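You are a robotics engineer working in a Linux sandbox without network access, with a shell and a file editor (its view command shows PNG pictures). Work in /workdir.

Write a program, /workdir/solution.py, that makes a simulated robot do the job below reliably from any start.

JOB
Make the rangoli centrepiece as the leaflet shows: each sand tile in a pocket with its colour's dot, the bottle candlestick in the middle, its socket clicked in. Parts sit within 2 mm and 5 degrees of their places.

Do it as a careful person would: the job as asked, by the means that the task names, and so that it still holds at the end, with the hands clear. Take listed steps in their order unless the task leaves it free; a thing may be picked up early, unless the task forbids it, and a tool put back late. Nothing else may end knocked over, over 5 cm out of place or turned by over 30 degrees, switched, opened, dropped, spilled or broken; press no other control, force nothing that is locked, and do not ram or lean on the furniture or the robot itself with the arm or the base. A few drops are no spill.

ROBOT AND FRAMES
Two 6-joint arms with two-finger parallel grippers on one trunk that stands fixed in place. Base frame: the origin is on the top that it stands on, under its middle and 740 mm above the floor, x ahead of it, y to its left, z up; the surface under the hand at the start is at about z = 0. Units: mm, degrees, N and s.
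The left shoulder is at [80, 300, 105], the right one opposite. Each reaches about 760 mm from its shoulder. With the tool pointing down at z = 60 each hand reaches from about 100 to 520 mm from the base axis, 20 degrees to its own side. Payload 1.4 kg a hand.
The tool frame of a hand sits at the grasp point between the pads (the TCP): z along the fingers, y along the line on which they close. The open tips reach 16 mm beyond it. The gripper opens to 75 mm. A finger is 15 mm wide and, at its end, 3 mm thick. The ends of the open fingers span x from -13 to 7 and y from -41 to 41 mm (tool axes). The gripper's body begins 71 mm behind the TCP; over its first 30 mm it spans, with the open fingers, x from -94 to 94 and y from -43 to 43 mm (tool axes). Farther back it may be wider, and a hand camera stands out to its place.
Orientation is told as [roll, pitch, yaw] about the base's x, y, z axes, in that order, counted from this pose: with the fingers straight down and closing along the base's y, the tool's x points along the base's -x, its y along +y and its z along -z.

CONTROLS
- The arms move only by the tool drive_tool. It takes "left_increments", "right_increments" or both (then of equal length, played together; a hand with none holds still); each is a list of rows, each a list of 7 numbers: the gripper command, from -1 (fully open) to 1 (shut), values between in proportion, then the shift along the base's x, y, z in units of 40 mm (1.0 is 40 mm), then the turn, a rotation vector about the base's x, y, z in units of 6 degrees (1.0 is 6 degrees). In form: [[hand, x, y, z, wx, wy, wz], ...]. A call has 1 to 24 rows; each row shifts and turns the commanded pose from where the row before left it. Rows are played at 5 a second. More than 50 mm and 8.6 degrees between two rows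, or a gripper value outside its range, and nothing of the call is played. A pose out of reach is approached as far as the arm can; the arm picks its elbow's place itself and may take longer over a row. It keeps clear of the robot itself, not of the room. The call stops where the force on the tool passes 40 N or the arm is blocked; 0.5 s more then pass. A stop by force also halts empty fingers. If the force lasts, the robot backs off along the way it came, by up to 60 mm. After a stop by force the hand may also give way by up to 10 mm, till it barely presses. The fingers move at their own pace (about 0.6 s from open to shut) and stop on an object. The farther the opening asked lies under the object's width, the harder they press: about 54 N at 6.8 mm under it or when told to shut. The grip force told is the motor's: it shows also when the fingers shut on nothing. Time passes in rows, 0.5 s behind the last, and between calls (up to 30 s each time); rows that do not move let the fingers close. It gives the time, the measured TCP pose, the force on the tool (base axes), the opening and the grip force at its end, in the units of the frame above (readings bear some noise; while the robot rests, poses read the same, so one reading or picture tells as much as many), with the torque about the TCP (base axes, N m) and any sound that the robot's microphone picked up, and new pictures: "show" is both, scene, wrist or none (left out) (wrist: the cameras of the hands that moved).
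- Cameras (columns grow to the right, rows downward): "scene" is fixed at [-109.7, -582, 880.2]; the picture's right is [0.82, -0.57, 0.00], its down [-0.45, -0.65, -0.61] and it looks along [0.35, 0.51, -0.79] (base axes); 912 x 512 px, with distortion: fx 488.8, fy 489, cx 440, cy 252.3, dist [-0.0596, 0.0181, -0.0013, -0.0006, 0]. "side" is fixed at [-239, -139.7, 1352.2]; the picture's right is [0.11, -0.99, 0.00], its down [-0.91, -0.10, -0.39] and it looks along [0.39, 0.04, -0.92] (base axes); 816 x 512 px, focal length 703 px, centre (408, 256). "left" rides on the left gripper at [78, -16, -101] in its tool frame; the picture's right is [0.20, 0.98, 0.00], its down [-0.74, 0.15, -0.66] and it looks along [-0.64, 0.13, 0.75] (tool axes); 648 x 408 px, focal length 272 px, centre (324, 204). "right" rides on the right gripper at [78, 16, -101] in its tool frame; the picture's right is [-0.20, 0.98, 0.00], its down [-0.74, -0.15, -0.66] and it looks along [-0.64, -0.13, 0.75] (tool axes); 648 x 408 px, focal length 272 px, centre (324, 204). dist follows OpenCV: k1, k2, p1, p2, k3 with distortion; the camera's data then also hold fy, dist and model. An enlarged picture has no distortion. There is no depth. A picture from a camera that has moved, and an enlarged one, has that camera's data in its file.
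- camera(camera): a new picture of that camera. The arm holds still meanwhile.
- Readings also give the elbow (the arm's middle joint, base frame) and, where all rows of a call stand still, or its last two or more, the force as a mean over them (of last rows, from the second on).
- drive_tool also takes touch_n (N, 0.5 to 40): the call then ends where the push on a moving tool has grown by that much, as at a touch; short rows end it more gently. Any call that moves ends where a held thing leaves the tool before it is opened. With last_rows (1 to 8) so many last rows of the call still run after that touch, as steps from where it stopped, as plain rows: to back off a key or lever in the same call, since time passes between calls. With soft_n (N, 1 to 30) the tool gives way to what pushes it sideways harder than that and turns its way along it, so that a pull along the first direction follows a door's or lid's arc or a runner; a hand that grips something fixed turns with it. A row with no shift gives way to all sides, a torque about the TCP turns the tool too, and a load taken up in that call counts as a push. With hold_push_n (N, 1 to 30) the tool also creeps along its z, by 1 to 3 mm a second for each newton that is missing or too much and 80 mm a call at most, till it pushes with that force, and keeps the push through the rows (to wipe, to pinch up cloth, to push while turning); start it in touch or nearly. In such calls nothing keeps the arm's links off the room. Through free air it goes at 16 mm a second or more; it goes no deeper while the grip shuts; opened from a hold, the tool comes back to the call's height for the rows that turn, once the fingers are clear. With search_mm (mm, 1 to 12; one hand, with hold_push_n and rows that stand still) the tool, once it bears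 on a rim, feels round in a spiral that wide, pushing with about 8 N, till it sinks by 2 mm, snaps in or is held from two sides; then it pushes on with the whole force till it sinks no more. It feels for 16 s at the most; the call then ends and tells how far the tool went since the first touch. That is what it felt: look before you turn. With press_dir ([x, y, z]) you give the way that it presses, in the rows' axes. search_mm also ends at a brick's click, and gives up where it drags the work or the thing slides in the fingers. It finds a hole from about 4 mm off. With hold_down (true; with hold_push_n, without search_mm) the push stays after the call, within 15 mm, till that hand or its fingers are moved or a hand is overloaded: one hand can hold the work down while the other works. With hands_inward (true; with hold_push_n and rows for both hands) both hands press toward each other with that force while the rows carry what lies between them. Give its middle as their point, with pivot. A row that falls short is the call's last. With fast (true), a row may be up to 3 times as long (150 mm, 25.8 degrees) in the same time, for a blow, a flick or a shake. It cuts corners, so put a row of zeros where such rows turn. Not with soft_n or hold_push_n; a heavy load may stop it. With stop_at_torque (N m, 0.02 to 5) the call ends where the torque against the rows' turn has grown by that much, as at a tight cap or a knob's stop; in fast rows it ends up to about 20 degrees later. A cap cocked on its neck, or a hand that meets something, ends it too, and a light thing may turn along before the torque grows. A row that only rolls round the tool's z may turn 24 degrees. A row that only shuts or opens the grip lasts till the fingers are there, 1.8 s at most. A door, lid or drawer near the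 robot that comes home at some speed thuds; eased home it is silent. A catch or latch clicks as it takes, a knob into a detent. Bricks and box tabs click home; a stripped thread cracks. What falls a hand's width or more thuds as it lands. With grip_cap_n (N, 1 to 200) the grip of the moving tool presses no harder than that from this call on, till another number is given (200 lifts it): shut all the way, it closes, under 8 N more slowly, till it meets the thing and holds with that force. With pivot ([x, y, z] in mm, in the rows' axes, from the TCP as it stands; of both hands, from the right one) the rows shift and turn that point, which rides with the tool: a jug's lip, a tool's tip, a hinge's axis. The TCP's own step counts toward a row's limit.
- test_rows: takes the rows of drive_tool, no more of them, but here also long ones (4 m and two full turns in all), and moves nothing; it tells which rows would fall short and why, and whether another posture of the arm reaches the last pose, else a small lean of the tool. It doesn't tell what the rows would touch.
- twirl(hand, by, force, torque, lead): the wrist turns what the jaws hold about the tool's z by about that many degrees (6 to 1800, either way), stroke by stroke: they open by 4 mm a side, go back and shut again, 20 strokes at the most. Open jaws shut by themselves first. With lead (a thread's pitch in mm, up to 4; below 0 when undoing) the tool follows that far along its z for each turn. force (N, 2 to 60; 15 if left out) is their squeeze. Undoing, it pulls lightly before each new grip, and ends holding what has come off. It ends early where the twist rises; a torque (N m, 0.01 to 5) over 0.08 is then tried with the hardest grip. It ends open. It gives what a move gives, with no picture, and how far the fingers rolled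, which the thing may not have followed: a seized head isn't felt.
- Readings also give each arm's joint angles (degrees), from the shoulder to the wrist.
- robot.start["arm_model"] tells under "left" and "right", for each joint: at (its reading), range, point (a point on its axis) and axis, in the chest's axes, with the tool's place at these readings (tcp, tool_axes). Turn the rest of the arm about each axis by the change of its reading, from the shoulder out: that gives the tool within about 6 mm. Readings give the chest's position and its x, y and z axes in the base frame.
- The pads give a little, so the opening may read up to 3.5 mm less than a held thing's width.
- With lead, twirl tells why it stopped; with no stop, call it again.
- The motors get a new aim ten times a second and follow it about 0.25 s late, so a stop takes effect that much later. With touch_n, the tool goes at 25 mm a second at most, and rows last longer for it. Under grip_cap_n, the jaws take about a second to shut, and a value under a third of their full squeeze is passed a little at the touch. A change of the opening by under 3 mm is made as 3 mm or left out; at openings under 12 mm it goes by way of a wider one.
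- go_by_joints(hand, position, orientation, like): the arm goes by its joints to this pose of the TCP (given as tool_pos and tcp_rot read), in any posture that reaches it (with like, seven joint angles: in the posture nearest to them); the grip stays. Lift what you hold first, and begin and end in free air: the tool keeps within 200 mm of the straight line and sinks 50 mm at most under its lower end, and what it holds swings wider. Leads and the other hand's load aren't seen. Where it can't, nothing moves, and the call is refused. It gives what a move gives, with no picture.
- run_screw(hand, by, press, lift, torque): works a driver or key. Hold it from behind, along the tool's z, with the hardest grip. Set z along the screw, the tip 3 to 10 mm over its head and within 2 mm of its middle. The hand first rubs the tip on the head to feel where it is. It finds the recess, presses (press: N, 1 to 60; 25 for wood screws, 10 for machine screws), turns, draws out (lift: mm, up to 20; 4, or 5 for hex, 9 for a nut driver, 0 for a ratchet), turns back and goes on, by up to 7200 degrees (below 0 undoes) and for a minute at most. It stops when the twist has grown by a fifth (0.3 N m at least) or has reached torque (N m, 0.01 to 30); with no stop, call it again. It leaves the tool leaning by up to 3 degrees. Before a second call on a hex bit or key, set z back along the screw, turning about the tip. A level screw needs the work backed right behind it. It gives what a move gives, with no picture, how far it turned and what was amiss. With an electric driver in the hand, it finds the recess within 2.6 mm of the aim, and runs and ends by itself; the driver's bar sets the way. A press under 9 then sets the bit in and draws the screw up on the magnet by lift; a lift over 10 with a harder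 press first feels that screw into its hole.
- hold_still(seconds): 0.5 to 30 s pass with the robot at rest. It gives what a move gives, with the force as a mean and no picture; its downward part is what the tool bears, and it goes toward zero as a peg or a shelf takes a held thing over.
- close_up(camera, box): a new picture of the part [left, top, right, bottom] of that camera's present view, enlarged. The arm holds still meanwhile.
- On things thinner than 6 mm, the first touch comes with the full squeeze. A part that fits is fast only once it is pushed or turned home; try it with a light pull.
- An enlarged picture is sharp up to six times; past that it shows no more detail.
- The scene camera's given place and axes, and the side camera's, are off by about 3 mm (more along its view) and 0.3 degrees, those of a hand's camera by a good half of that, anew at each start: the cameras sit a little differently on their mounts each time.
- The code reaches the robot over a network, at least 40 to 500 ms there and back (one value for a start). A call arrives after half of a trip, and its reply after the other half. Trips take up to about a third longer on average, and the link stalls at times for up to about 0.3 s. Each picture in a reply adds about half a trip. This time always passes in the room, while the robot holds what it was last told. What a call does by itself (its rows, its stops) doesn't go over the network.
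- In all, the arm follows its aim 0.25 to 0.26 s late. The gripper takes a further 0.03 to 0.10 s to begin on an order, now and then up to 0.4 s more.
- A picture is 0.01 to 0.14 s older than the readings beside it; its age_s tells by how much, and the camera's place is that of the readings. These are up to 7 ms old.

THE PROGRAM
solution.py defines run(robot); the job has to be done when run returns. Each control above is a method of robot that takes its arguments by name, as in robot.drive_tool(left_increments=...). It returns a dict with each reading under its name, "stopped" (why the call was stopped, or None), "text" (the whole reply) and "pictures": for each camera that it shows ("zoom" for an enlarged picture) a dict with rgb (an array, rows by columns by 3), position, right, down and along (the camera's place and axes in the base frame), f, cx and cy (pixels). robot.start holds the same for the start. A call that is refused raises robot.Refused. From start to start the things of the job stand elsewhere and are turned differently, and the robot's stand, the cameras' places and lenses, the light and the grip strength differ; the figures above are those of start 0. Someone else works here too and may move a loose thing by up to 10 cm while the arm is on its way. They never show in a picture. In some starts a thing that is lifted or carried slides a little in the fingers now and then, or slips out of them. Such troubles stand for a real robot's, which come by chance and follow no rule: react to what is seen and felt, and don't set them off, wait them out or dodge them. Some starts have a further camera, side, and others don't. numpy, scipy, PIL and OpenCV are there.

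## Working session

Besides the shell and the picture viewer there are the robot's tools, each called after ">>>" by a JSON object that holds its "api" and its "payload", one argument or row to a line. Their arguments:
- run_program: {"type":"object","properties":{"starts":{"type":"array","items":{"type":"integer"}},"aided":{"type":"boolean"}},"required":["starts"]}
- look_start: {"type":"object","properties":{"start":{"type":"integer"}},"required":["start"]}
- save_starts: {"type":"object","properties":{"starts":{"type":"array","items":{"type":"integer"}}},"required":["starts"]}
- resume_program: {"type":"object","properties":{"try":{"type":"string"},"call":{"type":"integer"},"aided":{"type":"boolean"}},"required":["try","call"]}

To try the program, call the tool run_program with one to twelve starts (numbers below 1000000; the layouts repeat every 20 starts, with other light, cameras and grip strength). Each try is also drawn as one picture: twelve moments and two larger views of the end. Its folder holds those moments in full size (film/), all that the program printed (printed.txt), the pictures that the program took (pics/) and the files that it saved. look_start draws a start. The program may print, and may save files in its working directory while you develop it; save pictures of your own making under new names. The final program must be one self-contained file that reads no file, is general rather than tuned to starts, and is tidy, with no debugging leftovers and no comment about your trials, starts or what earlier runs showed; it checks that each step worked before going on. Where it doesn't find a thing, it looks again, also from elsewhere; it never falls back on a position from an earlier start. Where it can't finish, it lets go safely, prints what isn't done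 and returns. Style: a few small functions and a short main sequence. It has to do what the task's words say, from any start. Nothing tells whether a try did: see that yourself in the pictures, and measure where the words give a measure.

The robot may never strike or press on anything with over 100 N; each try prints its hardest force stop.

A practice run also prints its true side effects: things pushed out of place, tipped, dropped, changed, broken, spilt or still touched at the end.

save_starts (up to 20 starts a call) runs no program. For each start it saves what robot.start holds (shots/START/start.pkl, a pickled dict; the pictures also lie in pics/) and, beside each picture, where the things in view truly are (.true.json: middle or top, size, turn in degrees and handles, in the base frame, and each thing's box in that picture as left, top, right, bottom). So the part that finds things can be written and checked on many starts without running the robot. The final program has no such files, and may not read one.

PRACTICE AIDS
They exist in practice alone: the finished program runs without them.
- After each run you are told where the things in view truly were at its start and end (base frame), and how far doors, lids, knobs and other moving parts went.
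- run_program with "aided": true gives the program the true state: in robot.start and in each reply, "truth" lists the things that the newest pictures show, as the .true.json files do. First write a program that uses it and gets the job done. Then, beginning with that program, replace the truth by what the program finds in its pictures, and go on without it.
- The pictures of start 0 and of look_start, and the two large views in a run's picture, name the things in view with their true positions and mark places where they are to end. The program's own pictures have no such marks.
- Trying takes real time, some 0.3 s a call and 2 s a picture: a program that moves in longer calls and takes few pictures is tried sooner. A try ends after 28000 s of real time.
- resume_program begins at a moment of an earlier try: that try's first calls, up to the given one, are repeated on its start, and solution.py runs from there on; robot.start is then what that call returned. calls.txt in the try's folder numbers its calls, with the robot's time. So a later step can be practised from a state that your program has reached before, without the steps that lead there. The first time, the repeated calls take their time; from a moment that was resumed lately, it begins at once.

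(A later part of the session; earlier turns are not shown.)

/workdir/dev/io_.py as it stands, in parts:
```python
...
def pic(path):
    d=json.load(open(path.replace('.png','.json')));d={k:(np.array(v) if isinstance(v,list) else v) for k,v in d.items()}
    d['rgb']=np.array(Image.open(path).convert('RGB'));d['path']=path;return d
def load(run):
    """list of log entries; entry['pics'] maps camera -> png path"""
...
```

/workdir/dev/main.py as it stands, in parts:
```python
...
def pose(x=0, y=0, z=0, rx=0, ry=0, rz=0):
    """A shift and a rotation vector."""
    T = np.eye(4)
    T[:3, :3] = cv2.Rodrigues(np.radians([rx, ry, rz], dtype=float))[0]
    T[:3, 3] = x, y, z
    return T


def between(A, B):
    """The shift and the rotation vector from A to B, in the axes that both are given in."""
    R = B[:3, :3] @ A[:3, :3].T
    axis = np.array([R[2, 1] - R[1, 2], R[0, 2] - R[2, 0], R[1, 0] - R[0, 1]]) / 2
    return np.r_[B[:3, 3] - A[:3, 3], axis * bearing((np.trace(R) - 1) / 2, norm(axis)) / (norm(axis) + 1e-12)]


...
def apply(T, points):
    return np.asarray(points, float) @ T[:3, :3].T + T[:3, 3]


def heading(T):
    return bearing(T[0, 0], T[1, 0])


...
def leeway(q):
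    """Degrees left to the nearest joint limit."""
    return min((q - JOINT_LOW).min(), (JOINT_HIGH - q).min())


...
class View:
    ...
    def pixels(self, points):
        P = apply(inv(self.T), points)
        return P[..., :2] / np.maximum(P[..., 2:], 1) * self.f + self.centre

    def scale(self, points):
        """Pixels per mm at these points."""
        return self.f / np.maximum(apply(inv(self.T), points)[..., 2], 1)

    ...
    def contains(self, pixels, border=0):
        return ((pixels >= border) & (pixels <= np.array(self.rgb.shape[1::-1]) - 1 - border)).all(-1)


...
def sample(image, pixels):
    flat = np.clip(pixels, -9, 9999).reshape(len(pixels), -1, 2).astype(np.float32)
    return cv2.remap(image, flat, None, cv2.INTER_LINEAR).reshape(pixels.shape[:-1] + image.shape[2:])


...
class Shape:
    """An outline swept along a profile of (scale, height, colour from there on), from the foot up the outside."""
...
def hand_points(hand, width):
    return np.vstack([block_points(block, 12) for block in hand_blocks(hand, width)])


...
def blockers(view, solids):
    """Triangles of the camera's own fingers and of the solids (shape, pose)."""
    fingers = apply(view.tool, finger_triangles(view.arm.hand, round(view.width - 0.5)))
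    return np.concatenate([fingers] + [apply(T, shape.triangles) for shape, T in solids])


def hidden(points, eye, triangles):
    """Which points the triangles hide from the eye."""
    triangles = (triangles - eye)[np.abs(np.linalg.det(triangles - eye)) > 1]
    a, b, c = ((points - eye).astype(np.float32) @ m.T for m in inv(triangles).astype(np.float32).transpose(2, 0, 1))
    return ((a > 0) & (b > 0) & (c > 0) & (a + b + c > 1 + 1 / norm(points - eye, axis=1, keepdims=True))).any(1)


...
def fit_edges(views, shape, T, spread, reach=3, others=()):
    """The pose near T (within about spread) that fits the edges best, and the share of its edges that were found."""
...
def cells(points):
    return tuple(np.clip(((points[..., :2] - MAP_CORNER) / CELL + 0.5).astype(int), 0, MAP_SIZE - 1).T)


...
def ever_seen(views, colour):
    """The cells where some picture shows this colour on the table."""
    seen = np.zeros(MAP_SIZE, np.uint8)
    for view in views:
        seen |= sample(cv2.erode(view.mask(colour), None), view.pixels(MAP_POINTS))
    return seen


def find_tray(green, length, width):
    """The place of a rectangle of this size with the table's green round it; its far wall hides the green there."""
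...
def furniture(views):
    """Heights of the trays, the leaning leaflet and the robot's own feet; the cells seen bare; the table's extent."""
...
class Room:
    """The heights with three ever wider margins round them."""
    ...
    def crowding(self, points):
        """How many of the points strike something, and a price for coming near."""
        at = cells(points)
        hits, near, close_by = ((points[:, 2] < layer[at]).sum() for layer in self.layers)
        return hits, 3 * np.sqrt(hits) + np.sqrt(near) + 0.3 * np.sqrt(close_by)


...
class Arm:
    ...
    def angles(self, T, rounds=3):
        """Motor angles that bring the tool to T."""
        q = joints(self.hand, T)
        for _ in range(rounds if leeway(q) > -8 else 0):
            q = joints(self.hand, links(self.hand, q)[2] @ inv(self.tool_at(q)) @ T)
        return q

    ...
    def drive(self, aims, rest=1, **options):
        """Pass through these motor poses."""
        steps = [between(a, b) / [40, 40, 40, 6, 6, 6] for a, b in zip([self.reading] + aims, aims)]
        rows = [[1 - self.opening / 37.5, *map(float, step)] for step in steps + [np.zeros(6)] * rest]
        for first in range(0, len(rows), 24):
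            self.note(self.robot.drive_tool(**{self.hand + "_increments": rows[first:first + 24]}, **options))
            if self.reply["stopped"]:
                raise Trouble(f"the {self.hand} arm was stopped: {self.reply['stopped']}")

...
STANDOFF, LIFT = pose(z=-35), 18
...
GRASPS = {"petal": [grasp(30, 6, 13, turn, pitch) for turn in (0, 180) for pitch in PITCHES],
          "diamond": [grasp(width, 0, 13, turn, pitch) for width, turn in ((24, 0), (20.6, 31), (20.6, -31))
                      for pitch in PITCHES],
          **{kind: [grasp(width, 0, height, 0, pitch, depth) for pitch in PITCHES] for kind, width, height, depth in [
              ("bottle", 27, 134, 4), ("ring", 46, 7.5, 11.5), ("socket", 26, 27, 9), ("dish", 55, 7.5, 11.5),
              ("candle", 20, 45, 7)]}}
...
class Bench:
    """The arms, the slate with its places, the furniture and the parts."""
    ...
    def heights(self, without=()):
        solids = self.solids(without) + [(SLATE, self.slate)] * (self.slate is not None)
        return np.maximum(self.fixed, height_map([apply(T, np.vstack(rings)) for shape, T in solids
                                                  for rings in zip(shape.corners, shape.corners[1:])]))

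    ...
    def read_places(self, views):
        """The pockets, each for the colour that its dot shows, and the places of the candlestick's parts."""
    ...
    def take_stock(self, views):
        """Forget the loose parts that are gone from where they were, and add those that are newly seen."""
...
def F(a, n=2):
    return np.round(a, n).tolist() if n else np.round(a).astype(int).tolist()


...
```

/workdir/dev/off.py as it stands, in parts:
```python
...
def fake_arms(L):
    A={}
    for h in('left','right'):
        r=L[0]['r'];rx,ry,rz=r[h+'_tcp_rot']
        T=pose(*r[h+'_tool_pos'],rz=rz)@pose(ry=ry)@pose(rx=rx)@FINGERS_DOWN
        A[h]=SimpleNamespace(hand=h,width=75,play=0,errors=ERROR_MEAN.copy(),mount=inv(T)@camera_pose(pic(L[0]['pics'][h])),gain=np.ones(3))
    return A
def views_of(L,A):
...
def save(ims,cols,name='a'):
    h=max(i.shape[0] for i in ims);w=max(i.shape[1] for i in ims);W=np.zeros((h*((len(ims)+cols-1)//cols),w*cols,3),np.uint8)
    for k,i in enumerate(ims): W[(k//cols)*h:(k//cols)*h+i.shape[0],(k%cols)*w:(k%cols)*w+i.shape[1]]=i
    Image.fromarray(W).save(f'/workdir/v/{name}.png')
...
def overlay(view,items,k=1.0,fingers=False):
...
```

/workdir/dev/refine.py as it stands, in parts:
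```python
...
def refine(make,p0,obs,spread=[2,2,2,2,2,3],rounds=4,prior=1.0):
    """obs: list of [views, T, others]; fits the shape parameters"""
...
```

>>> {"api": "run_program", "payload": {
  "starts": [0]
}}

```text
start 0: the program ran to its end; ended at 659 s after 377 calls; force stops 0; side effects: none; picture: runs/010_start0/film.png
truly, at the start (base frame, mm): rangoli slate middle [241.0, -96.0, 10.0], turned 93.0 degrees; red petal tile middle [257.0, 219.0, 15.0], turned -8.0 degrees; yellow petal tile middle [336.0, 154.0, 15.0], turned 28.0 degrees; red petal tile middle [441.0, 219.0, 15.0], turned 9.0 degrees; yellow petal tile middle [288.0, 96.0, 15.0], turned -10.0 degrees; red petal tile middle [320.0, 281.0, 15.0], turned -29.0 degrees; yellow petal tile middle [441.0, 103.0, 15.0], turned -8.0 degrees; blue diamond tile middle [362.0, 92.0, 15.0], turned 179.0 degrees; white diamond tile middle [189.0, 199.0, 9.0], turned 113.0 degrees; blue diamond tile middle [441.0, 161.0, 15.0], turned 6.0 degrees; white diamond tile middle [257.0, 161.0, 15.0], turned 3.0 degrees; blue diamond tile middle [179.0, 269.0, 9.0], turned -105.0 degrees; white diamond tile middle [419.0, 271.0, 15.0], turned -8.0 degrees; striped stubby bottle middle [344.0, -362.0, 81.0], turned -106.0 degrees; orange neck ring middle [471.0, -424.0, 6.0], turned -1.0 degrees; drip dish middle [224.0, -480.0, 12.0], turned 138.0 degrees
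truly, at the end (base frame, mm): rangoli slate middle [241.0, -96.0, 10.0], turned 93.0 degrees; red petal tile middle [172.0, -100.0, 23.0], turned -177.0 degrees; yellow petal tile middle [311.0, -93.0, 23.0], turned 3.0 degrees; red petal tile middle [279.0, -155.0, 23.0], turned -57.0 degrees; yellow petal tile middle [209.0, -159.0, 23.0], turned -117.0 degrees; red petal tile middle [273.0, -34.0, 23.0], turned 63.0 degrees; yellow petal tile middle [202.0, -38.0, 23.0], turned 123.0 degrees; blue diamond tile middle [161.0, -149.0, 23.0], turned 33.0 degrees; white diamond tile middle [189.0, 199.0, 9.0], turned 113.0 degrees; blue diamond tile middle [236.0, -2.0, 23.0], turned -86.0 degrees; white diamond tile middle [157.0, -54.0, 23.0], turned -27.0 degrees; blue diamond tile middle [326.0, -139.0, 23.0], turned 153.0 degrees; white diamond tile middle [321.0, -44.0, 23.0], turned 33.0 degrees; striped stubby bottle middle [344.0, -362.0, 81.0], turned -106.0 degrees; orange neck ring middle [471.0, -424.0, 6.0], turned -1.0 degrees; drip dish middle [224.0, -480.0, 12.0], turned 138.0 degrees
Not finished: no arm can bring a white diamond to its place
```

```bash
cd /workdir; cut -c1-190 runs/010_start0/notes.txt | head -120
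```

```text
[64] cal 18 [237.66, -95.78, 20.0, 0.0, 0.0, 3.68] [0.68, 0.71, 1.71, 0.24, 0.36, 0.21]
[91] cal 28 [237.47, -95.91, 20.0, 0.0, 0.0, 3.67] [0.89, 0.86, 1.89, 0.26, 0.38, 0.2]
[91] parts [('bottle', [343, -360, 6], 3, 0.85), ('dish', [224, -480, 6], 2, 0.98), ('ring', [471, -420, 0], 0, 0.89), ('yellow petal', [284, 97, 5], -10, 0.96), ('yellow petal', [437, 105, 
[91] MOVE red petal left [251, 220, 6] -> home [168, -100, 14] 4.6 [-21, 1, 125, 52, -1, -10] [-83, 32, 82, 64, 0, 97]
[95]  at [-0.08, -0.35, -0.06, -0.96, -1.56, -0.48] 0.96
[97]  grasp [0.2, 0.71, 0.12, -0.01, -0.26, 0.07]
[98]  width 28.4
[102]  slate [1.11, 0.54, -0.0, -0.09, -0.02, 0.17]
[103]  held [0.52, -0.9, 0.66, -0.35, -1.22, 1.08] 1.0
[110]  over [0.14, 0.55, 8.77, 0.05, 0.11, 0.15]
[111]  down [0.61, -0.32, -0.56, -0.15, 0.02, 0.02] [0.2, -4.8, 9.8]
[115]  after [-0.2, -0.48, 0.49, 0.1, -0.09, -0.05] 1.0
[115] MOVE red petal left [435, 221, 6] -> home [276, -154, 14] 5.9 [-14, 20, 102, 37, -8, -18] [-65, 47, 56, 54, -3, -5]
[118] gone white diamond [413, 273, 7]
[119]  at [-0.72, 0.59, 0.51, -0.04, -0.3, 0.36] 0.91
[126]  grasp [0.01, 0.3, 0.53, 0.07, 0.07, -0.0]
[127]  width 28.4
[130]  slate [1.4, 0.52, 0.07, -0.07, -0.01, 0.16]
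[131]  held [0.01, 0.82, -0.03, -0.05, -0.11, 0.26] 0.95
[138]  over [0.55, 0.31, 8.08, -0.05, -0.11, 0.27]
[139]  down [-0.38, 1.01, -0.89, -0.14, 0.05, 0.17] [2.2, -5.0, 6.1]
[143]  after [-1.62, -0.05, 0.6, -0.19, 0.2, -0.15] 0.99
[143] search ['white diamond'] [413, 273, 7]
[145] MOVE yellow petal left [332, 155, 6] -> home [307, -91, 14] 5.8 [-26, 12, 112, 49, -9, -51] [-56, 47, 55, 70, -9, -56]
[148]  at [-1.56, -0.07, 0.63, -0.08, -0.03, -0.51] 0.89
[150]  grasp [0.31, 0.16, -0.6, 0.01, -0.34, 0.05]
[151]  width 28.4
[154]  slate [1.71, 0.74, -0.08, -0.05, -0.07, 0.22]
[155]  held [0.14, 0.02, -0.11, -0.26, -0.34, -0.26] 0.93
[159]  over [0.38, -0.14, 9.12, -0.06, 0.1, 0.12]
[160]  down [0.57, 0.48, 3.64, -0.44, -0.31, 0.09] [-1.4, 3.2, 11.9]
[164]  slate [0.54, -0.37, -0.14, -0.07, -0.04, 0.04]
[165]  held [0.03, 0.03, -0.03, 0.04, -0.06, 0.02] 0.94
[172]  over [0.15, -0.95, 9.34, -0.11, 0.13, -0.29]
[173]  down [-0.54, 0.33, -0.94, -0.11, 0.13, -0.28] [2.2, -5.1, 8.1]
[177]  after [-1.36, -0.62, 0.85, -0.33, 0.05, -0.12] 0.92
[177] MOVE red petal left [314, 282, 5] -> home [269, -33, 14] 6.2 [-9, 10, 115, 53, -1, 23] [-52, 23, 95, 59, 0, -112]
[180]  at [-0.02, -0.64, 0.57, -1.17, -0.99, -0.91] 0.99
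[182]  grasp [-0.44, -0.03, 0.37, -0.17, 0.11, -0.09]
[183]  width 28.4
[186]  slate [1.26, 0.56, -0.01, -0.08, 0.01, 0.2]
[187]  held [-0.67, -1.61, 0.31, -1.29, 0.7, 0.51] 0.97
[194]  over [-0.37, -0.04, 8.1, -0.14, 0.07, -0.14]
[195]  down [-0.9, -0.59, -0.7, -0.27, 0.02, -0.08] [2.2, -1.3, 7.3]
[199]  after [-0.88, -1.2, 0.89, -0.45, 0.2, -0.07] 0.99
[199] MOVE yellow petal right [284, 97, 5] -> home [206, -159, 14] 6.4 [65, 42, 69, 69, 1, -104] [47, -3, 127, 55, 1, -16]
[205]  at [0.62, -0.3, -0.24, 0.1, 0.24, -0.06] 0.99
[208]  grasp [-0.67, -0.02, 0.07, 0.02, 0.02, 0.09]
[209]  width 28.4
[212]  slate [0.04, 0.49, -0.04, 0.01, -0.02, 0.13]
[213]  held [1.48, -0.99, 0.1, -0.05, 0.25, 0.02] 0.96
[215]  over [0.21, 0.56, 9.08, 0.07, 0.06, -0.36]
[216]  down [0.13, 0.17, -0.92, -0.15, 0.05, -0.36] [1.7, 2.6, 14.3]
[220]  after [-0.43, -0.47, 0.66, -0.22, -0.0, -0.41] 0.98
[220] MOVE yellow petal right [437, 105, 6] -> home [199, -38, 14] 9.3 [52, 60, 37, 64, 31, 57] [51, 2, 125, 42, -32, -69]
[223]  at [-2.18, -0.14, -0.87, -0.19, -0.31, 1.32] 0.99
[228]  grasp [0.07, 0.05, 0.4, 0.14, 0.08, 0.23]
[229]  width 28.4
[232]  slate [0.24, 1.24, 0.08, 0.07, 0.03, 0.0]
[233]  held [0.39, 0.76, -0.21, -0.09, 0.01, 0.06] 0.83
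[236]  over [0.01, 0.25, 8.62, 0.01, 0.32, -0.02]
[237]  down [-0.42, -0.04, -1.24, 0.1, 0.37, -0.24] [1.5, -1.7, 12.5]
[241]  after [0.26, -0.61, -0.04, 0.26, -0.03, -0.34] 0.93
[241] MOVE white diamond left [413, 274, 6] -> home [317, -43, 14] 4.9 [-6, 30, 87, 61, -1, 6] [-48, 38, 72, 68, 0, -78]
[246]  at [-0.32, 0.57, 0.11, 0.18, -0.93, 0.32] 0.96
[248]  grasp [0.3, -0.06, -0.2, 0.01, -0.36, -0.33]
[249]  width 22.6
[252]  slate [1.6, 0.53, 0.28, -0.15, 0.0, 0.22]
[253]  held [0.07, 0.23, 0.01, -0.08, 0.52, -0.17] 0.81
[260]  over [0.2, 0.13, 9.51, 0.06, 0.14, -0.07]
[261]  down [-0.61, -0.43, -1.25, -0.29, 0.52, -0.06] [3.5, -3.7, 8.0]
[265]  after [-1.26, -0.98, 0.56, 0.85, -0.03, -0.13] 0.96
[265] MOVE blue diamond left [436, 163, 5] -> home [231, -1, 14] 5.6 [-20, 31, 86, 53, -5, -23] [-62, 18, 101, 50, 4, 27]
[268]  at [0.02, 0.6, 0.45, 0.3, -1.02, -0.41] 0.85
[270]  grasp [-0.14, -0.25, 0.38, -0.08, -0.16, -0.21]
[271]  width 22.6
[274]  slate [0.69, -0.1, 0.25, -0.1, -0.03, 0.09]
[275]  held [-0.1, 0.77, 0.14, 0.8, 0.24, 0.22] 0.92
[282]  over [-0.56, -0.06, 8.3, 0.07, 0.01, 0.11]
[283]  down [-0.54, 0.16, -1.18, 0.07, 0.0, 0.25] [1.4, -1.3, 10.1]
[287]  after [-0.38, -0.9, -0.68, -0.41, -0.04, 0.23] 1.0
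[287] MOVE white diamond left [252, 162, 6] -> home [152, -54, 14] 6.4 [-27, 1, 126, 52, 0, -58] [-69, 25, 93, 60, 0, -70]
[290]  at [-0.57, -0.69, 0.55, 0.25, -0.43, 0.28] 0.99
[294]  grasp [0.33, -0.22, -0.31, 0.06, 0.09, 0.1]
[295]  width 19.4
[298]  slate [1.21, -0.05, 0.56, -0.15, 0.06, 0.22]
[299]  held [-0.36, -0.46, 0.85, -0.33, 0.19, 0.09] 0.96
[305]  over [0.46, -0.35, 8.71, -0.09, 0.14, -0.08]
[306]  down [-0.88, -0.21, -0.55, -0.21, 0.54, -0.23] [1.9, -4.0, 8.4]
[310]  after [-1.61, -0.66, 0.37, -1.0, 0.27, -0.44] 0.99
[310] MOVE blue diamond left [358, 93, 5] -> home [158, -149, 14] 7.7 [-35, 22, 98, 50, -6, -31] [-80, 45, 59, 70, 9, 70]
[313]  at [-0.35, -0.28, -0.31, 0.25, -1.07, -1.48] 0.89
[315]  grasp [0.52, 0.5, -0.19, 0.01, -0.13, 0.09]
[316]  width 22.6
[319]  slate [0.29, -0.07, -0.01, -0.12, 0.03, 0.12]
[320]  held [0.77, -0.98, 1.22, 0.28, -0.42, 0.4] 0.99
[324]  over [0.46, -0.31, 9.21, -0.03, -0.01, 0.03]
[325]  down [0.25, 0.42, -1.19, -0.16, 0.03, -0.05] [0.2, -5.5, 9.2]
[329]  after [-1.05, -0.6, -0.45, -0.7, 0.79, -0.05] 0.99
[329] MOVE blue diamond left [172, 269, 0] -> aside [152, 104, 0] 14.8 [-1, -26, 147, 57, -1, -43] [-57, -1, 128, 51, 0, -40]
[333]  at [0.12, 0.31, 0.24, 1.7, 0.9, 0.44] 0.94
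[336]  grasp [0.48, 0.3, 0.28, 0.3, 0.23, 0.06]
[337]  width 19.7
[340]  held [6.82, -0.59, 3.88, -5.35, -36.3, 1.56] 0.84
[347]  aside [-5.83, 0.78, 5.34, 0.57, 1.98, 0.88] [6.7, -0.6, 17.1]
[350]  after [-1.37, -0.84, -2.65, -0.2, -0.99, 6.67] 0.21
[350] MOVE blue diamond right [146, 105, 5] -> home [323, -138, 14] 5.0 [72, 40, 72, 68, -1, 54] [25, 17, 105, 58, 1, 52]
[354]  at [-2.5, 0.1, -5.21, 1.92, -0.27, 8.62] 0.39
[354] TROUBLE the blue diamond is not where it was
[354] MOVE blue diamond right [137, 105, 0] -> home [323, -138, 14] 4.9 [74, 41, 72, 67, 1, 49] [25, 17, 105, 58, 1, 52]
[357]  at [-0.59, 0.59, -0.5, 3.38, -2.24, 1.11] 0.82
[362]  grasp [-0.24, 0.4, 0.03, -0.04, -0.01, -0.23]
[363]  width 22.6
[366]  slate [0.02, -0.03, 0.04, 0.12, 0.07, -0.03]
[367]  held [-0.24, -0.53, 0.08, 0.35, 3.4, -1.25] 0.98
[369]  over [0.16, 0.15, 9.32, -0.05, -0.0, -0.05]
[370]  down [-0.52, 0.39, -1.36, 0.04, -0.05, 0.02] [1.8, 1.4, 11.5]
[374]  after [-0.45, 0.31, -0.32, -0.51, -0.41, 0.14] 1.0
[374] TROUBLE no arm can bring a white diamond to its place
[374] TROUBLE no arm can bring a white diamond to its place
```

```bash
cd /workdir/dev; cat > show.py <<'E'
import sys
from off import *
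L=load(sys.argv[1]);a,b=map(int,sys.argv[2:4]);ims=[]
for e in L[a:b+1]:
    r=e['r']
    if e['call']=='drive_tool' or e['call']=='hold_still':
        h='left' if 'left_increments' in e['kw'] else 'right'
        rows=np.array(e['kw'].get(h+'_increments',[[0]*7]))
        print(e['n'],h[0],len(rows),F(rows[:,1:4].sum(0)*40,1),'pos',r[h+'_tool_pos'],'F',r[h+'_force'],'w',r[h+'_width'],r['stopped'] or '',{k:v for k,v in e['kw'].items() if 'incr' not in k} or '',r.get('sound',''))
    for c,f in e['pics'].items():
        im=pic(f)['rgb'];im=cv2.resize(im,(600,round(600*im.shape[0]/im.shape[1])),interpolation=cv2.INTER_AREA);cv2.putText(im,str(e['n']),(5,25),0,.8,(0,255,255),2);ims.append(im)
if ims: save(ims[:12],3)
E
python show.py 010_start0 331 353
```

```text
331 l 3 [-17.9, 11.8, -15.8] pos [177.6, 269.8, 61.1] F [1.7, -1.6, 0.8] w 34.5   
334 l 3 [0.5, -0.4, -21.9] pos [178.3, 269.1, 38.6] F [-0.3, 1.6, 0.6] w 34.5   
335 l 3 [-0.7, 0.3, -13.5] pos [177.5, 270.3, 26.2] F [0.0, 0.5, 1.1] w 34.5   
336 l 2 [0.1, -0.6, -0.7] pos [178.1, 269.7, 25.4] F [0.0, 1.1, 0.5] w 34.5   
337 l 2 [0.0, 0.0, 0.0] pos [178.0, 269.7, 25.4] F [-0.3, 0.5, 0.9] w 19.7   
338 l 5 [0.0, 0.0, 18.0] pos [177.5, 269.3, 42.7] F [0.1, -0.2, -0.7] w 19.7   
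339 l 12 [-21.2, -172.4, 2.9] pos [155.8, 96.6, 45.0] F [0.2, -0.5, 1.2] w 19.7   
341 l 11 [4.3, 3.0, -19.3] pos [160.1, 100.1, 28.0] F [-1.4, 0.9, 1.5] w 19.7   
342 l 2 [0.4, -0.2, -1.6] pos [159.9, 100.6, 27.7] F [-2.6, 0.8, 3.7] w 19.7   
343 l 2 [0.6, -0.5, -1.4] pos [159.8, 100.6, 27.7] F [1.3, -2.2, 3.1] w 19.7   
344 l 2 [0.6, -0.5, -1.4] pos [158.5, 100.3, 27.5] F [0.1, -0.1, 4.0] w 19.7   
345 l 2 [1.1, -0.5, -1.3] pos [158.4, 100.2, 27.5] F [1.5, 0.0, 3.6] w 19.7   
346 l 2 [1.2, -0.5, -1.3] pos [158.5, 100.4, 27.4] F [1.1, -0.1, 4.0] w 19.7   
347 l 6 [0.0, 0.0, -11.0] pos [155.3, 100.8, 24.7] F [6.7, -0.6, 17.1] w 19.4   
348 l 2 [0.0, 0.0, 0.0] pos [155.8, 103.8, 24.3] F [3.9, 3.0, 15.7] w 34.2   
349 l 4 [21.3, -4.1, 27.5] pos [185.5, 92.8, 35.9] F [-0.6, 0.0, 0.7] w 34.5   
351 l 21 [-50.1, 282.6, 182.7] pos [136.7, 376.9, 220.3] F [0.3, 0.9, 0.1] w 34.5   
352 r 24 [170.5, 303.9, -42.7] pos [306.1, -70.3, 177.0] F [-4.6, -3.6, -3.8] w 38.6   
353 r 11 [-152.4, 177.2, -109.1] pos [155.2, 105.2, 67.6] F [-1.2, -3.6, -0.9] w 38.6   
```

View /workdir/v/a.png

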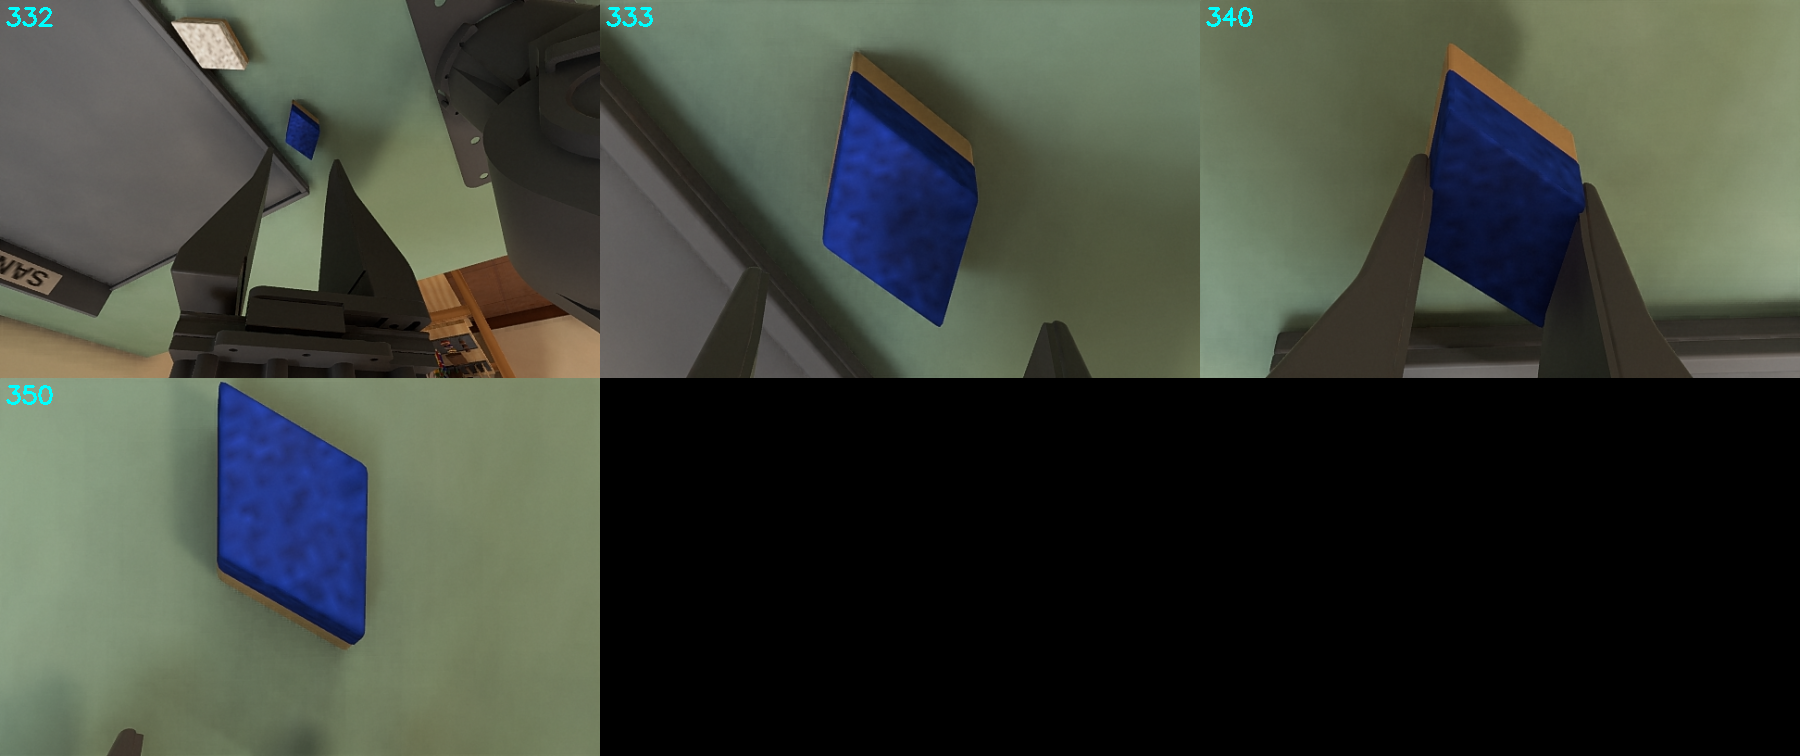

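```bash
cd /workdir/dev; cat >> off.py <<'E'
def bench_of(r,D=None):
    import pickle
    D=D or pickle.load(open('/workdir/dev/surv2.pkl','rb'));A,V,S=D[r]
    L=load(r);st=dict(L[0]['r']);st['pictures']={k:pic(v) for k,v in L[0]['pics'].items()}
    b=Bench(SimpleNamespace(start=st));b.slate=S;V=list(V.values());[v.__dict__.pop('colours',0) for v in V];b.fixed,b.green,b.table=furniture(V)
    for a in b.arms: a.errors=A[a.hand].errors
    b.places=b.read_places(V);b.take_stock(V);b.V=V
    return b
def map_pic(b,box,k=6):
    H=b.heights();im=np.dstack([np.clip(H*8,0,255),b.green*70,np.clip(H*2,0,255)]).astype(np.uint8)
    (i0,i1),(j0,j1)=cells(np.array([[box[0],box[2]],[box[1],box[3]]]))
    return cv2.resize(im[i0:i1,j0:j1][::-1,::-1].copy(),None,fx=k,fy=k,interpolation=0)
E
cat > t12.py <<'E'
from off import *
b=bench_of('009_start0')
p=min(b.parts,key=lambda p:norm(p.T[:2,3]-[185,199]));print(p.kind,F(p.T[:3,3]),heading(p.T))
room=Room(b.heights([p]))
for arm in b.arms:
    for k,way in enumerate(GRASPS['diamond']):
        for turn in (0,180):
            tool=p.T@pose(rz=turn)@way.T;sp=min(leeway(arm.angles(P,1)) for P in (tool,tool@STANDOFF,pose(z=18)@tool))
            if sp>2 and k%7==2: print(arm.hand,k,turn,round(sp),room.crowding(apply(tool,hand_points(arm.hand,round(way.width+14)))))
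T=find_tray(b.green,290,252);print(F(T[:3,3]),heading(T))
ims=[map_pic(b,(130,290,120,330),4)]
L=load('010_start0');A=fake_arms(L)
for a in b.arms: A[a.hand].errors=a.errors
V=views_of(L,A)
for n in (332,289,94):
    v=V[n];im=cv2.resize(v.rgb,None,fx=1.3,fy=1.3,interpolation=cv2.INTER_CUBIC)
    for x,y,z,c in((145,126,0,(255,0,0)),(145,126,12,(0,255,255)),(140,121,6,(255,255,0))):
        P=apply(T,np.vstack([np.linspace(a,c_,40) for a,c_ in [((-x,-y,z),(-x,y,z)),((-x,y,z),(x,y,z)),((-x,-y,z),(x,-y,z))]]))
        for q in (v.pixels(P)+.5)*1.3-.5:
            if abs(q).max()<3000: cv2.circle(im,tuple(q.round().astype(int)),1,c,-1)
    ims.append(im)
save(ims,2)
E
python t12.py
```

```text
white diamond [182.36, 199.46, -1.27] 114.7244328818631
left 2 180 26 (np.int64(13), np.float64(18.082511094347552))
left 9 180 27 (np.int64(4), np.float64(13.565437810761033))
left 16 0 12 (np.int64(8), np.float64(14.648612139516965))
left 16 180 26 (np.int64(8), np.float64(14.606601717798213))
[342.0, 192.0, 0.0] 2.0
```

View /workdir/v/a.png

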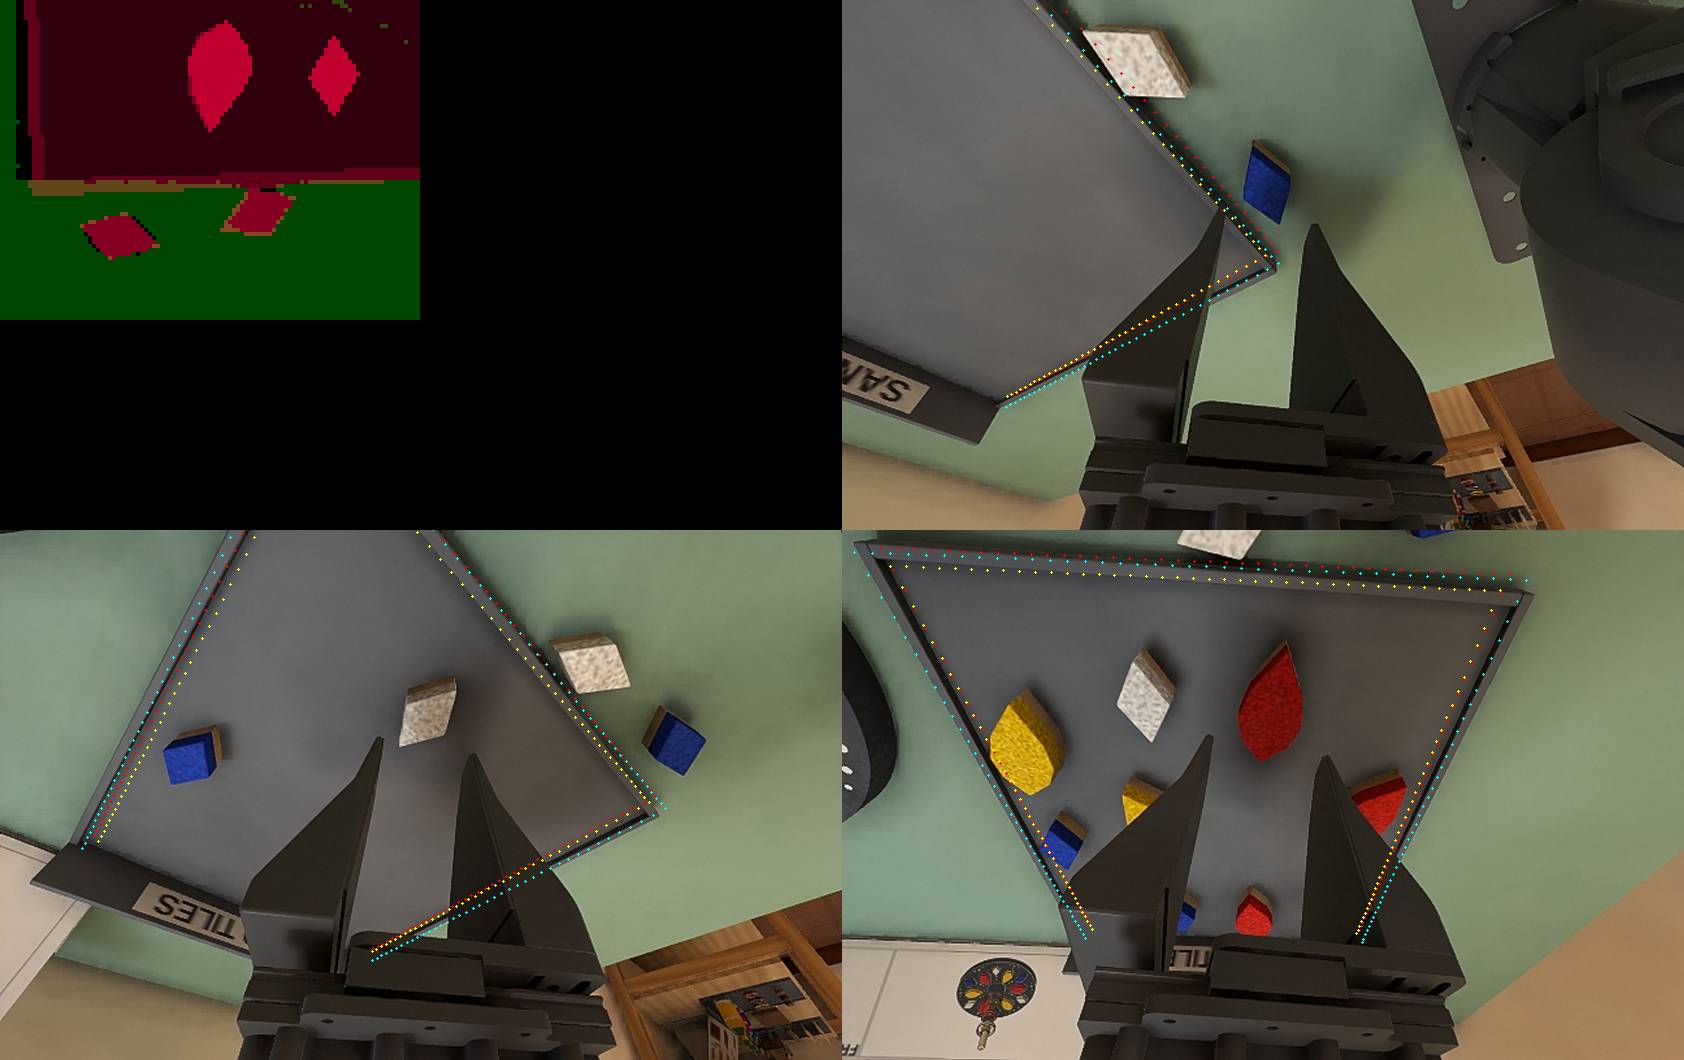

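```bash
cd /workdir/dev; tail -2 ../runs/010_start0/notes.txt; ls -l --time-style=full-iso ../runs/010_start0 | awk '{print $7,$9}'; cat refine.py
```

```text
[374] TROUBLE no arm can bring a white diamond to its place
[377] cpu 43.2354465
 
00:00:00.000000000 calls.txt
09:07:09.476806584 film
00:00:00.000000000 film.png
09:06:18.460804719 log.jsonl
09:06:18.460804719 notes.txt
09:06:08.941476453 pics
09:06:09.596804395 printed.txt
08:47:52.255953260 solution.py
from off import *
def refine(make,p0,obs,spread=[2,2,2,2,2,3],rounds=4,prior=1.0):
    """obs: list of [views, T, others]; fits the shape parameters"""
    p=np.array(p0,float)
    for it in range(rounds):
        sh=make(p);H=np.eye(len(p))/prior**2;g=(np.array(p0)-p)/prior**2;tot=[]
        for o in obs:
            vs,T=o[0],o[1];oth=o[2] if len(o)>2 else ()
            T,s=fit_edges(vs,sh,T,spread,2.5,oth);o[1]=T;Js=[];Rs=[];Ws=[]
            for v in vs:
                eye=v.T[:3,3];P,al=sh.edges(T,eye)
                keep=v.contains(v.pixels(P),4);keep[keep]=~hidden(P[keep],eye,blockers(v,[(sh,T),*oth]))
                sl,pl,st,gr=edge_clues(v,sh,T,1.5,oth)
                P,al=P[keep],al[keep];px=v.pixels(P);al=v.pixels(P+al)-px;ac=al[:,::-1]*[1,-1]/norm(al,axis=1,keepdims=True)
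                J=[]
                for k in range(len(p)):
                    s2=make(p+np.eye(len(p))[k]*.01);Q,_=s2.edges(T,eye);j=cKDTree(Q).query(P)
                    J.append(((v.pixels(Q[j[1]])-px)*ac).sum(1)/v.scale(P)/.01*(j[0]<.05))
                sig=max(.2,.7*.6**it)
                w=st*np.exp(-.5*pl**2/sig**2);w/=w.sum(1,keepdims=True)+1
                Js.append(np.c_[np.array(J).T,sl]);Ws.append(w.sum(1)/.2**2);Rs.append((w*pl).sum(1)/(w.sum(1)+1e-9))
            J,W,R=map(np.concatenate,(Js,Ws,Rs));n=len(p)
            M=J.T*W@J;b=J.T@(W*R);M[n:,n:]+=np.diag(1/np.square(spread));K=M[:n,n:]@inv(M[n:,n:])
            H+=M[:n,:n]-K@M[n:,:n];g+=b[:n]-K@b[n:];tot.append((s,np.sqrt((W*R*R).sum()/W.sum())))
        p+=np.linalg.solve(H,g);print(p,np.mean(tot,0))
    print('sd',np.sqrt(np.diag(inv(H))));return p
```

```bash
cd /workdir/dev; cat > t13.py <<'E'
from refine import *
import pickle
D=pickle.load(open('surv2.pkl','rb'))
def make(p):
    l,w,h,t=p;s=1-t/((l+w)/2)
    return Shape([(-l,-w),(l,-w),(l,w),(-l,w)],[(1,-1,''),(1,0,''),(1,h,''),(s,h,''),(s,6,''),(0,6,'')][1:])
ims=[]
for l,w in ((290,252),(242,216)):
    obs=[]
    for r in list(D)[:6]:
        A,V,S=D[r];V=list(V.values());[v.__dict__.pop('colours',0) for v in V];T=find_tray(ever_seen(V,'green'),l,w)
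        sh=make([l/2,w/2,12,5]);P=apply(T,sh.corners[1])
        vs=sorted(V,key=lambda v:-(v.contains(v.pixels(P))*~hidden(P,v.T[:3,3],blockers(v,[]))*v.scale(P)).sum())[:5]
        T2,s=fit_edges(vs,sh,T,[5,5,.1,.1,.1,2],8);print(F(between(T,T2),1),s);obs.append([vs,T2])
    p=refine(make,[l/2,w/2,12,5],obs[:4],[2,2,1,.3,.3,1],3,2)
    for vs,T in obs[:2]: ims.append(overlay(vs[0],[(make(p),T)],1.3))
save(ims,2)
E
time python t13.py
```

```text
[-1.5, -4.9, 0.2, 0.5, -1.4, -1.8] 0.6769931662870159
[-0.7, -7.0, 0.6, 0.8, -0.0, 0.6] 0.505870998874055
[-2.6, -2.2, 0.3, 0.1, -1.0, -0.6] 0.5691857780514084
[-4.4, 3.2, 0.9, -1.0, -0.8, 0.7] 0.6099953292853807
[-4.2, -4.3, 0.5, 2.1, -0.8, 0.0] 0.5501549732318963
[0.5, -2.8, 1.0, 0.1, -1.3, -0.5] 0.3920704845814978
[145.32 126.    11.4    4.77] [0.61 0.84]
[145.39 125.95  11.17   4.65] [0.62 0.55]
[145.41 125.94  11.12   4.55] [0.62 0.34]
sd [0.01 0.01 0.02 0.01]
[0.4, 5.8, 0.5, -1.2, -0.2, 0.4] 0.5997466751108297
[0.5, 4.5, -1.4, -1.1, 0.4, -1.5] 0.47491843393148453
[-2.2, 4.6, 0.1, -1.0, 0.2, 0.7] 0.6874767744332961
[-0.8, 9.8, 0.7, -1.1, 0.3, 0.8] 0.7268328991440268
[-0.6, 5.5, 0.4, -1.3, 0.1, -1.2] 0.423957856161246
[-1.8, 6.5, -0.8, -0.9, 0.1, -0.1] 0.5558328134747349
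[120.76 107.92  11.19   4.73] [0.62 0.74]
[120.63 107.84  10.77   4.64] [0.64 0.51]
[120.57 107.79  10.55   4.62] [0.64 0.33]
sd [0.01 0.01 0.01 0.01]
real	0m37.832s
user	0m55.502s
sys	0m0.607s
```

View /workdir/v/a.png

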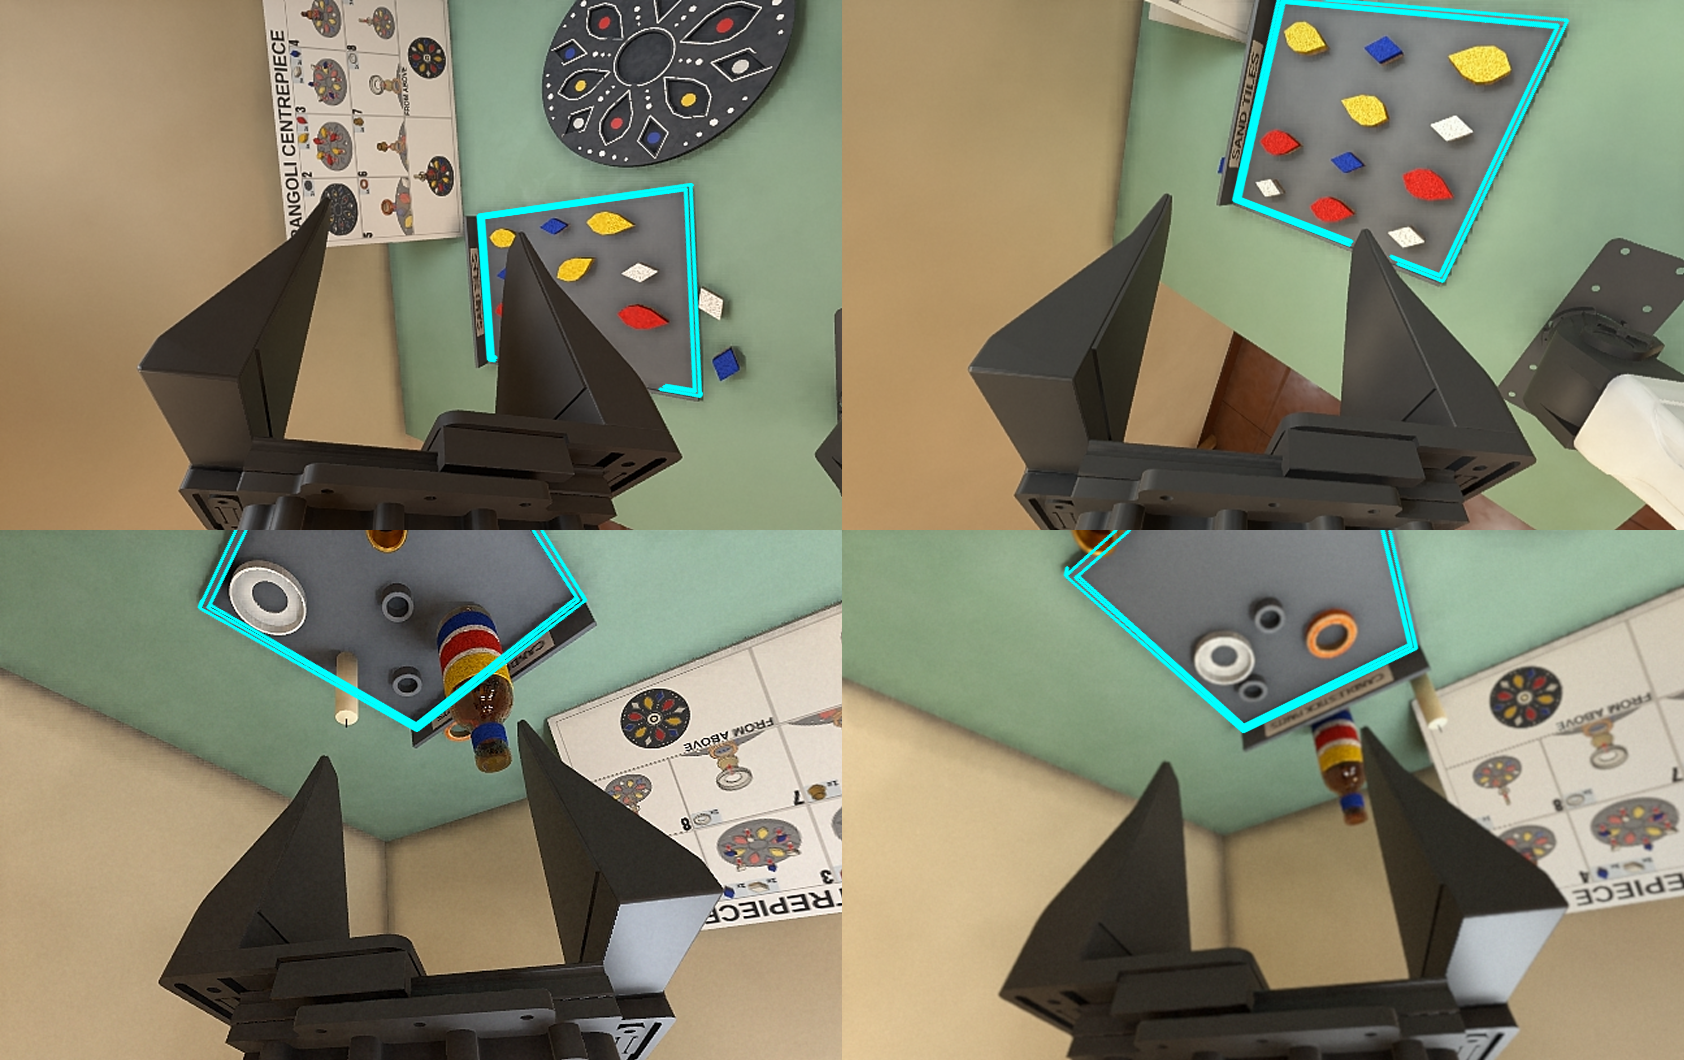

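```bash
cd /workdir/dev; cat > t14.py <<'E'
from off import *
import pickle
D=pickle.load(open('surv2.pkl','rb'))
ims=[]
for l,w in ((290,252),(242,216)):
    for r in ['009_start0','009_start4','009_start17']:
        A,V,S=D[r];V=list(V.values());[v.__dict__.pop('colours',0) for v in V];T=find_tray(ever_seen(V,'green'),l,w)
        G=np.dstack([*np.meshgrid(np.arange(170,-170,-.6),np.arange(170,-170,-.6),indexing='ij'),np.full((567,567),12)]);P=apply(T,G)
        acc=np.zeros((567,567,3));W=np.zeros((567,567))
        for v in V:
            px=v.pixels(P);ok=v.contains(px,3);m=np.zeros(v.rgb.shape[:2],np.uint8)
            if not ok.any(): continue
            for t in blockers(v,[]): cv2.fillConvexPoly(m,np.round(np.clip(v.pixels(t),-5000,5000)).astype(np.int32),1)
            m=cv2.dilate(m,np.ones((15,15)));ray=v.T[:3,3]-P
            wt=ok*(sample(m,px)==0)*(v.scale(P)*ray[...,2]/norm(ray,axis=2))**10
            acc+=wt[...,None]*sample(v.rgb,px)*v.arm.gain;W+=wt
        im=np.clip(acc/(W[...,None]+1e-30),0,255).astype(np.uint8)
        for x in range(-160,161,10):
            k=round((170-x)/.6);c=(255,0,0) if x%50==0 else (255,255,0);im[k,20:60:1]=c;im[k,-60:-20]=c;im[k,270:300]=c;im[20:60,k]=c;im[-60:-20,k]=c;im[270:300,k]=c
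        ims.append(im)
save(ims,3)
E
time python t14.py
```

```text
real	0m19.102s
user	0m18.343s
sys	0m0.515s
```

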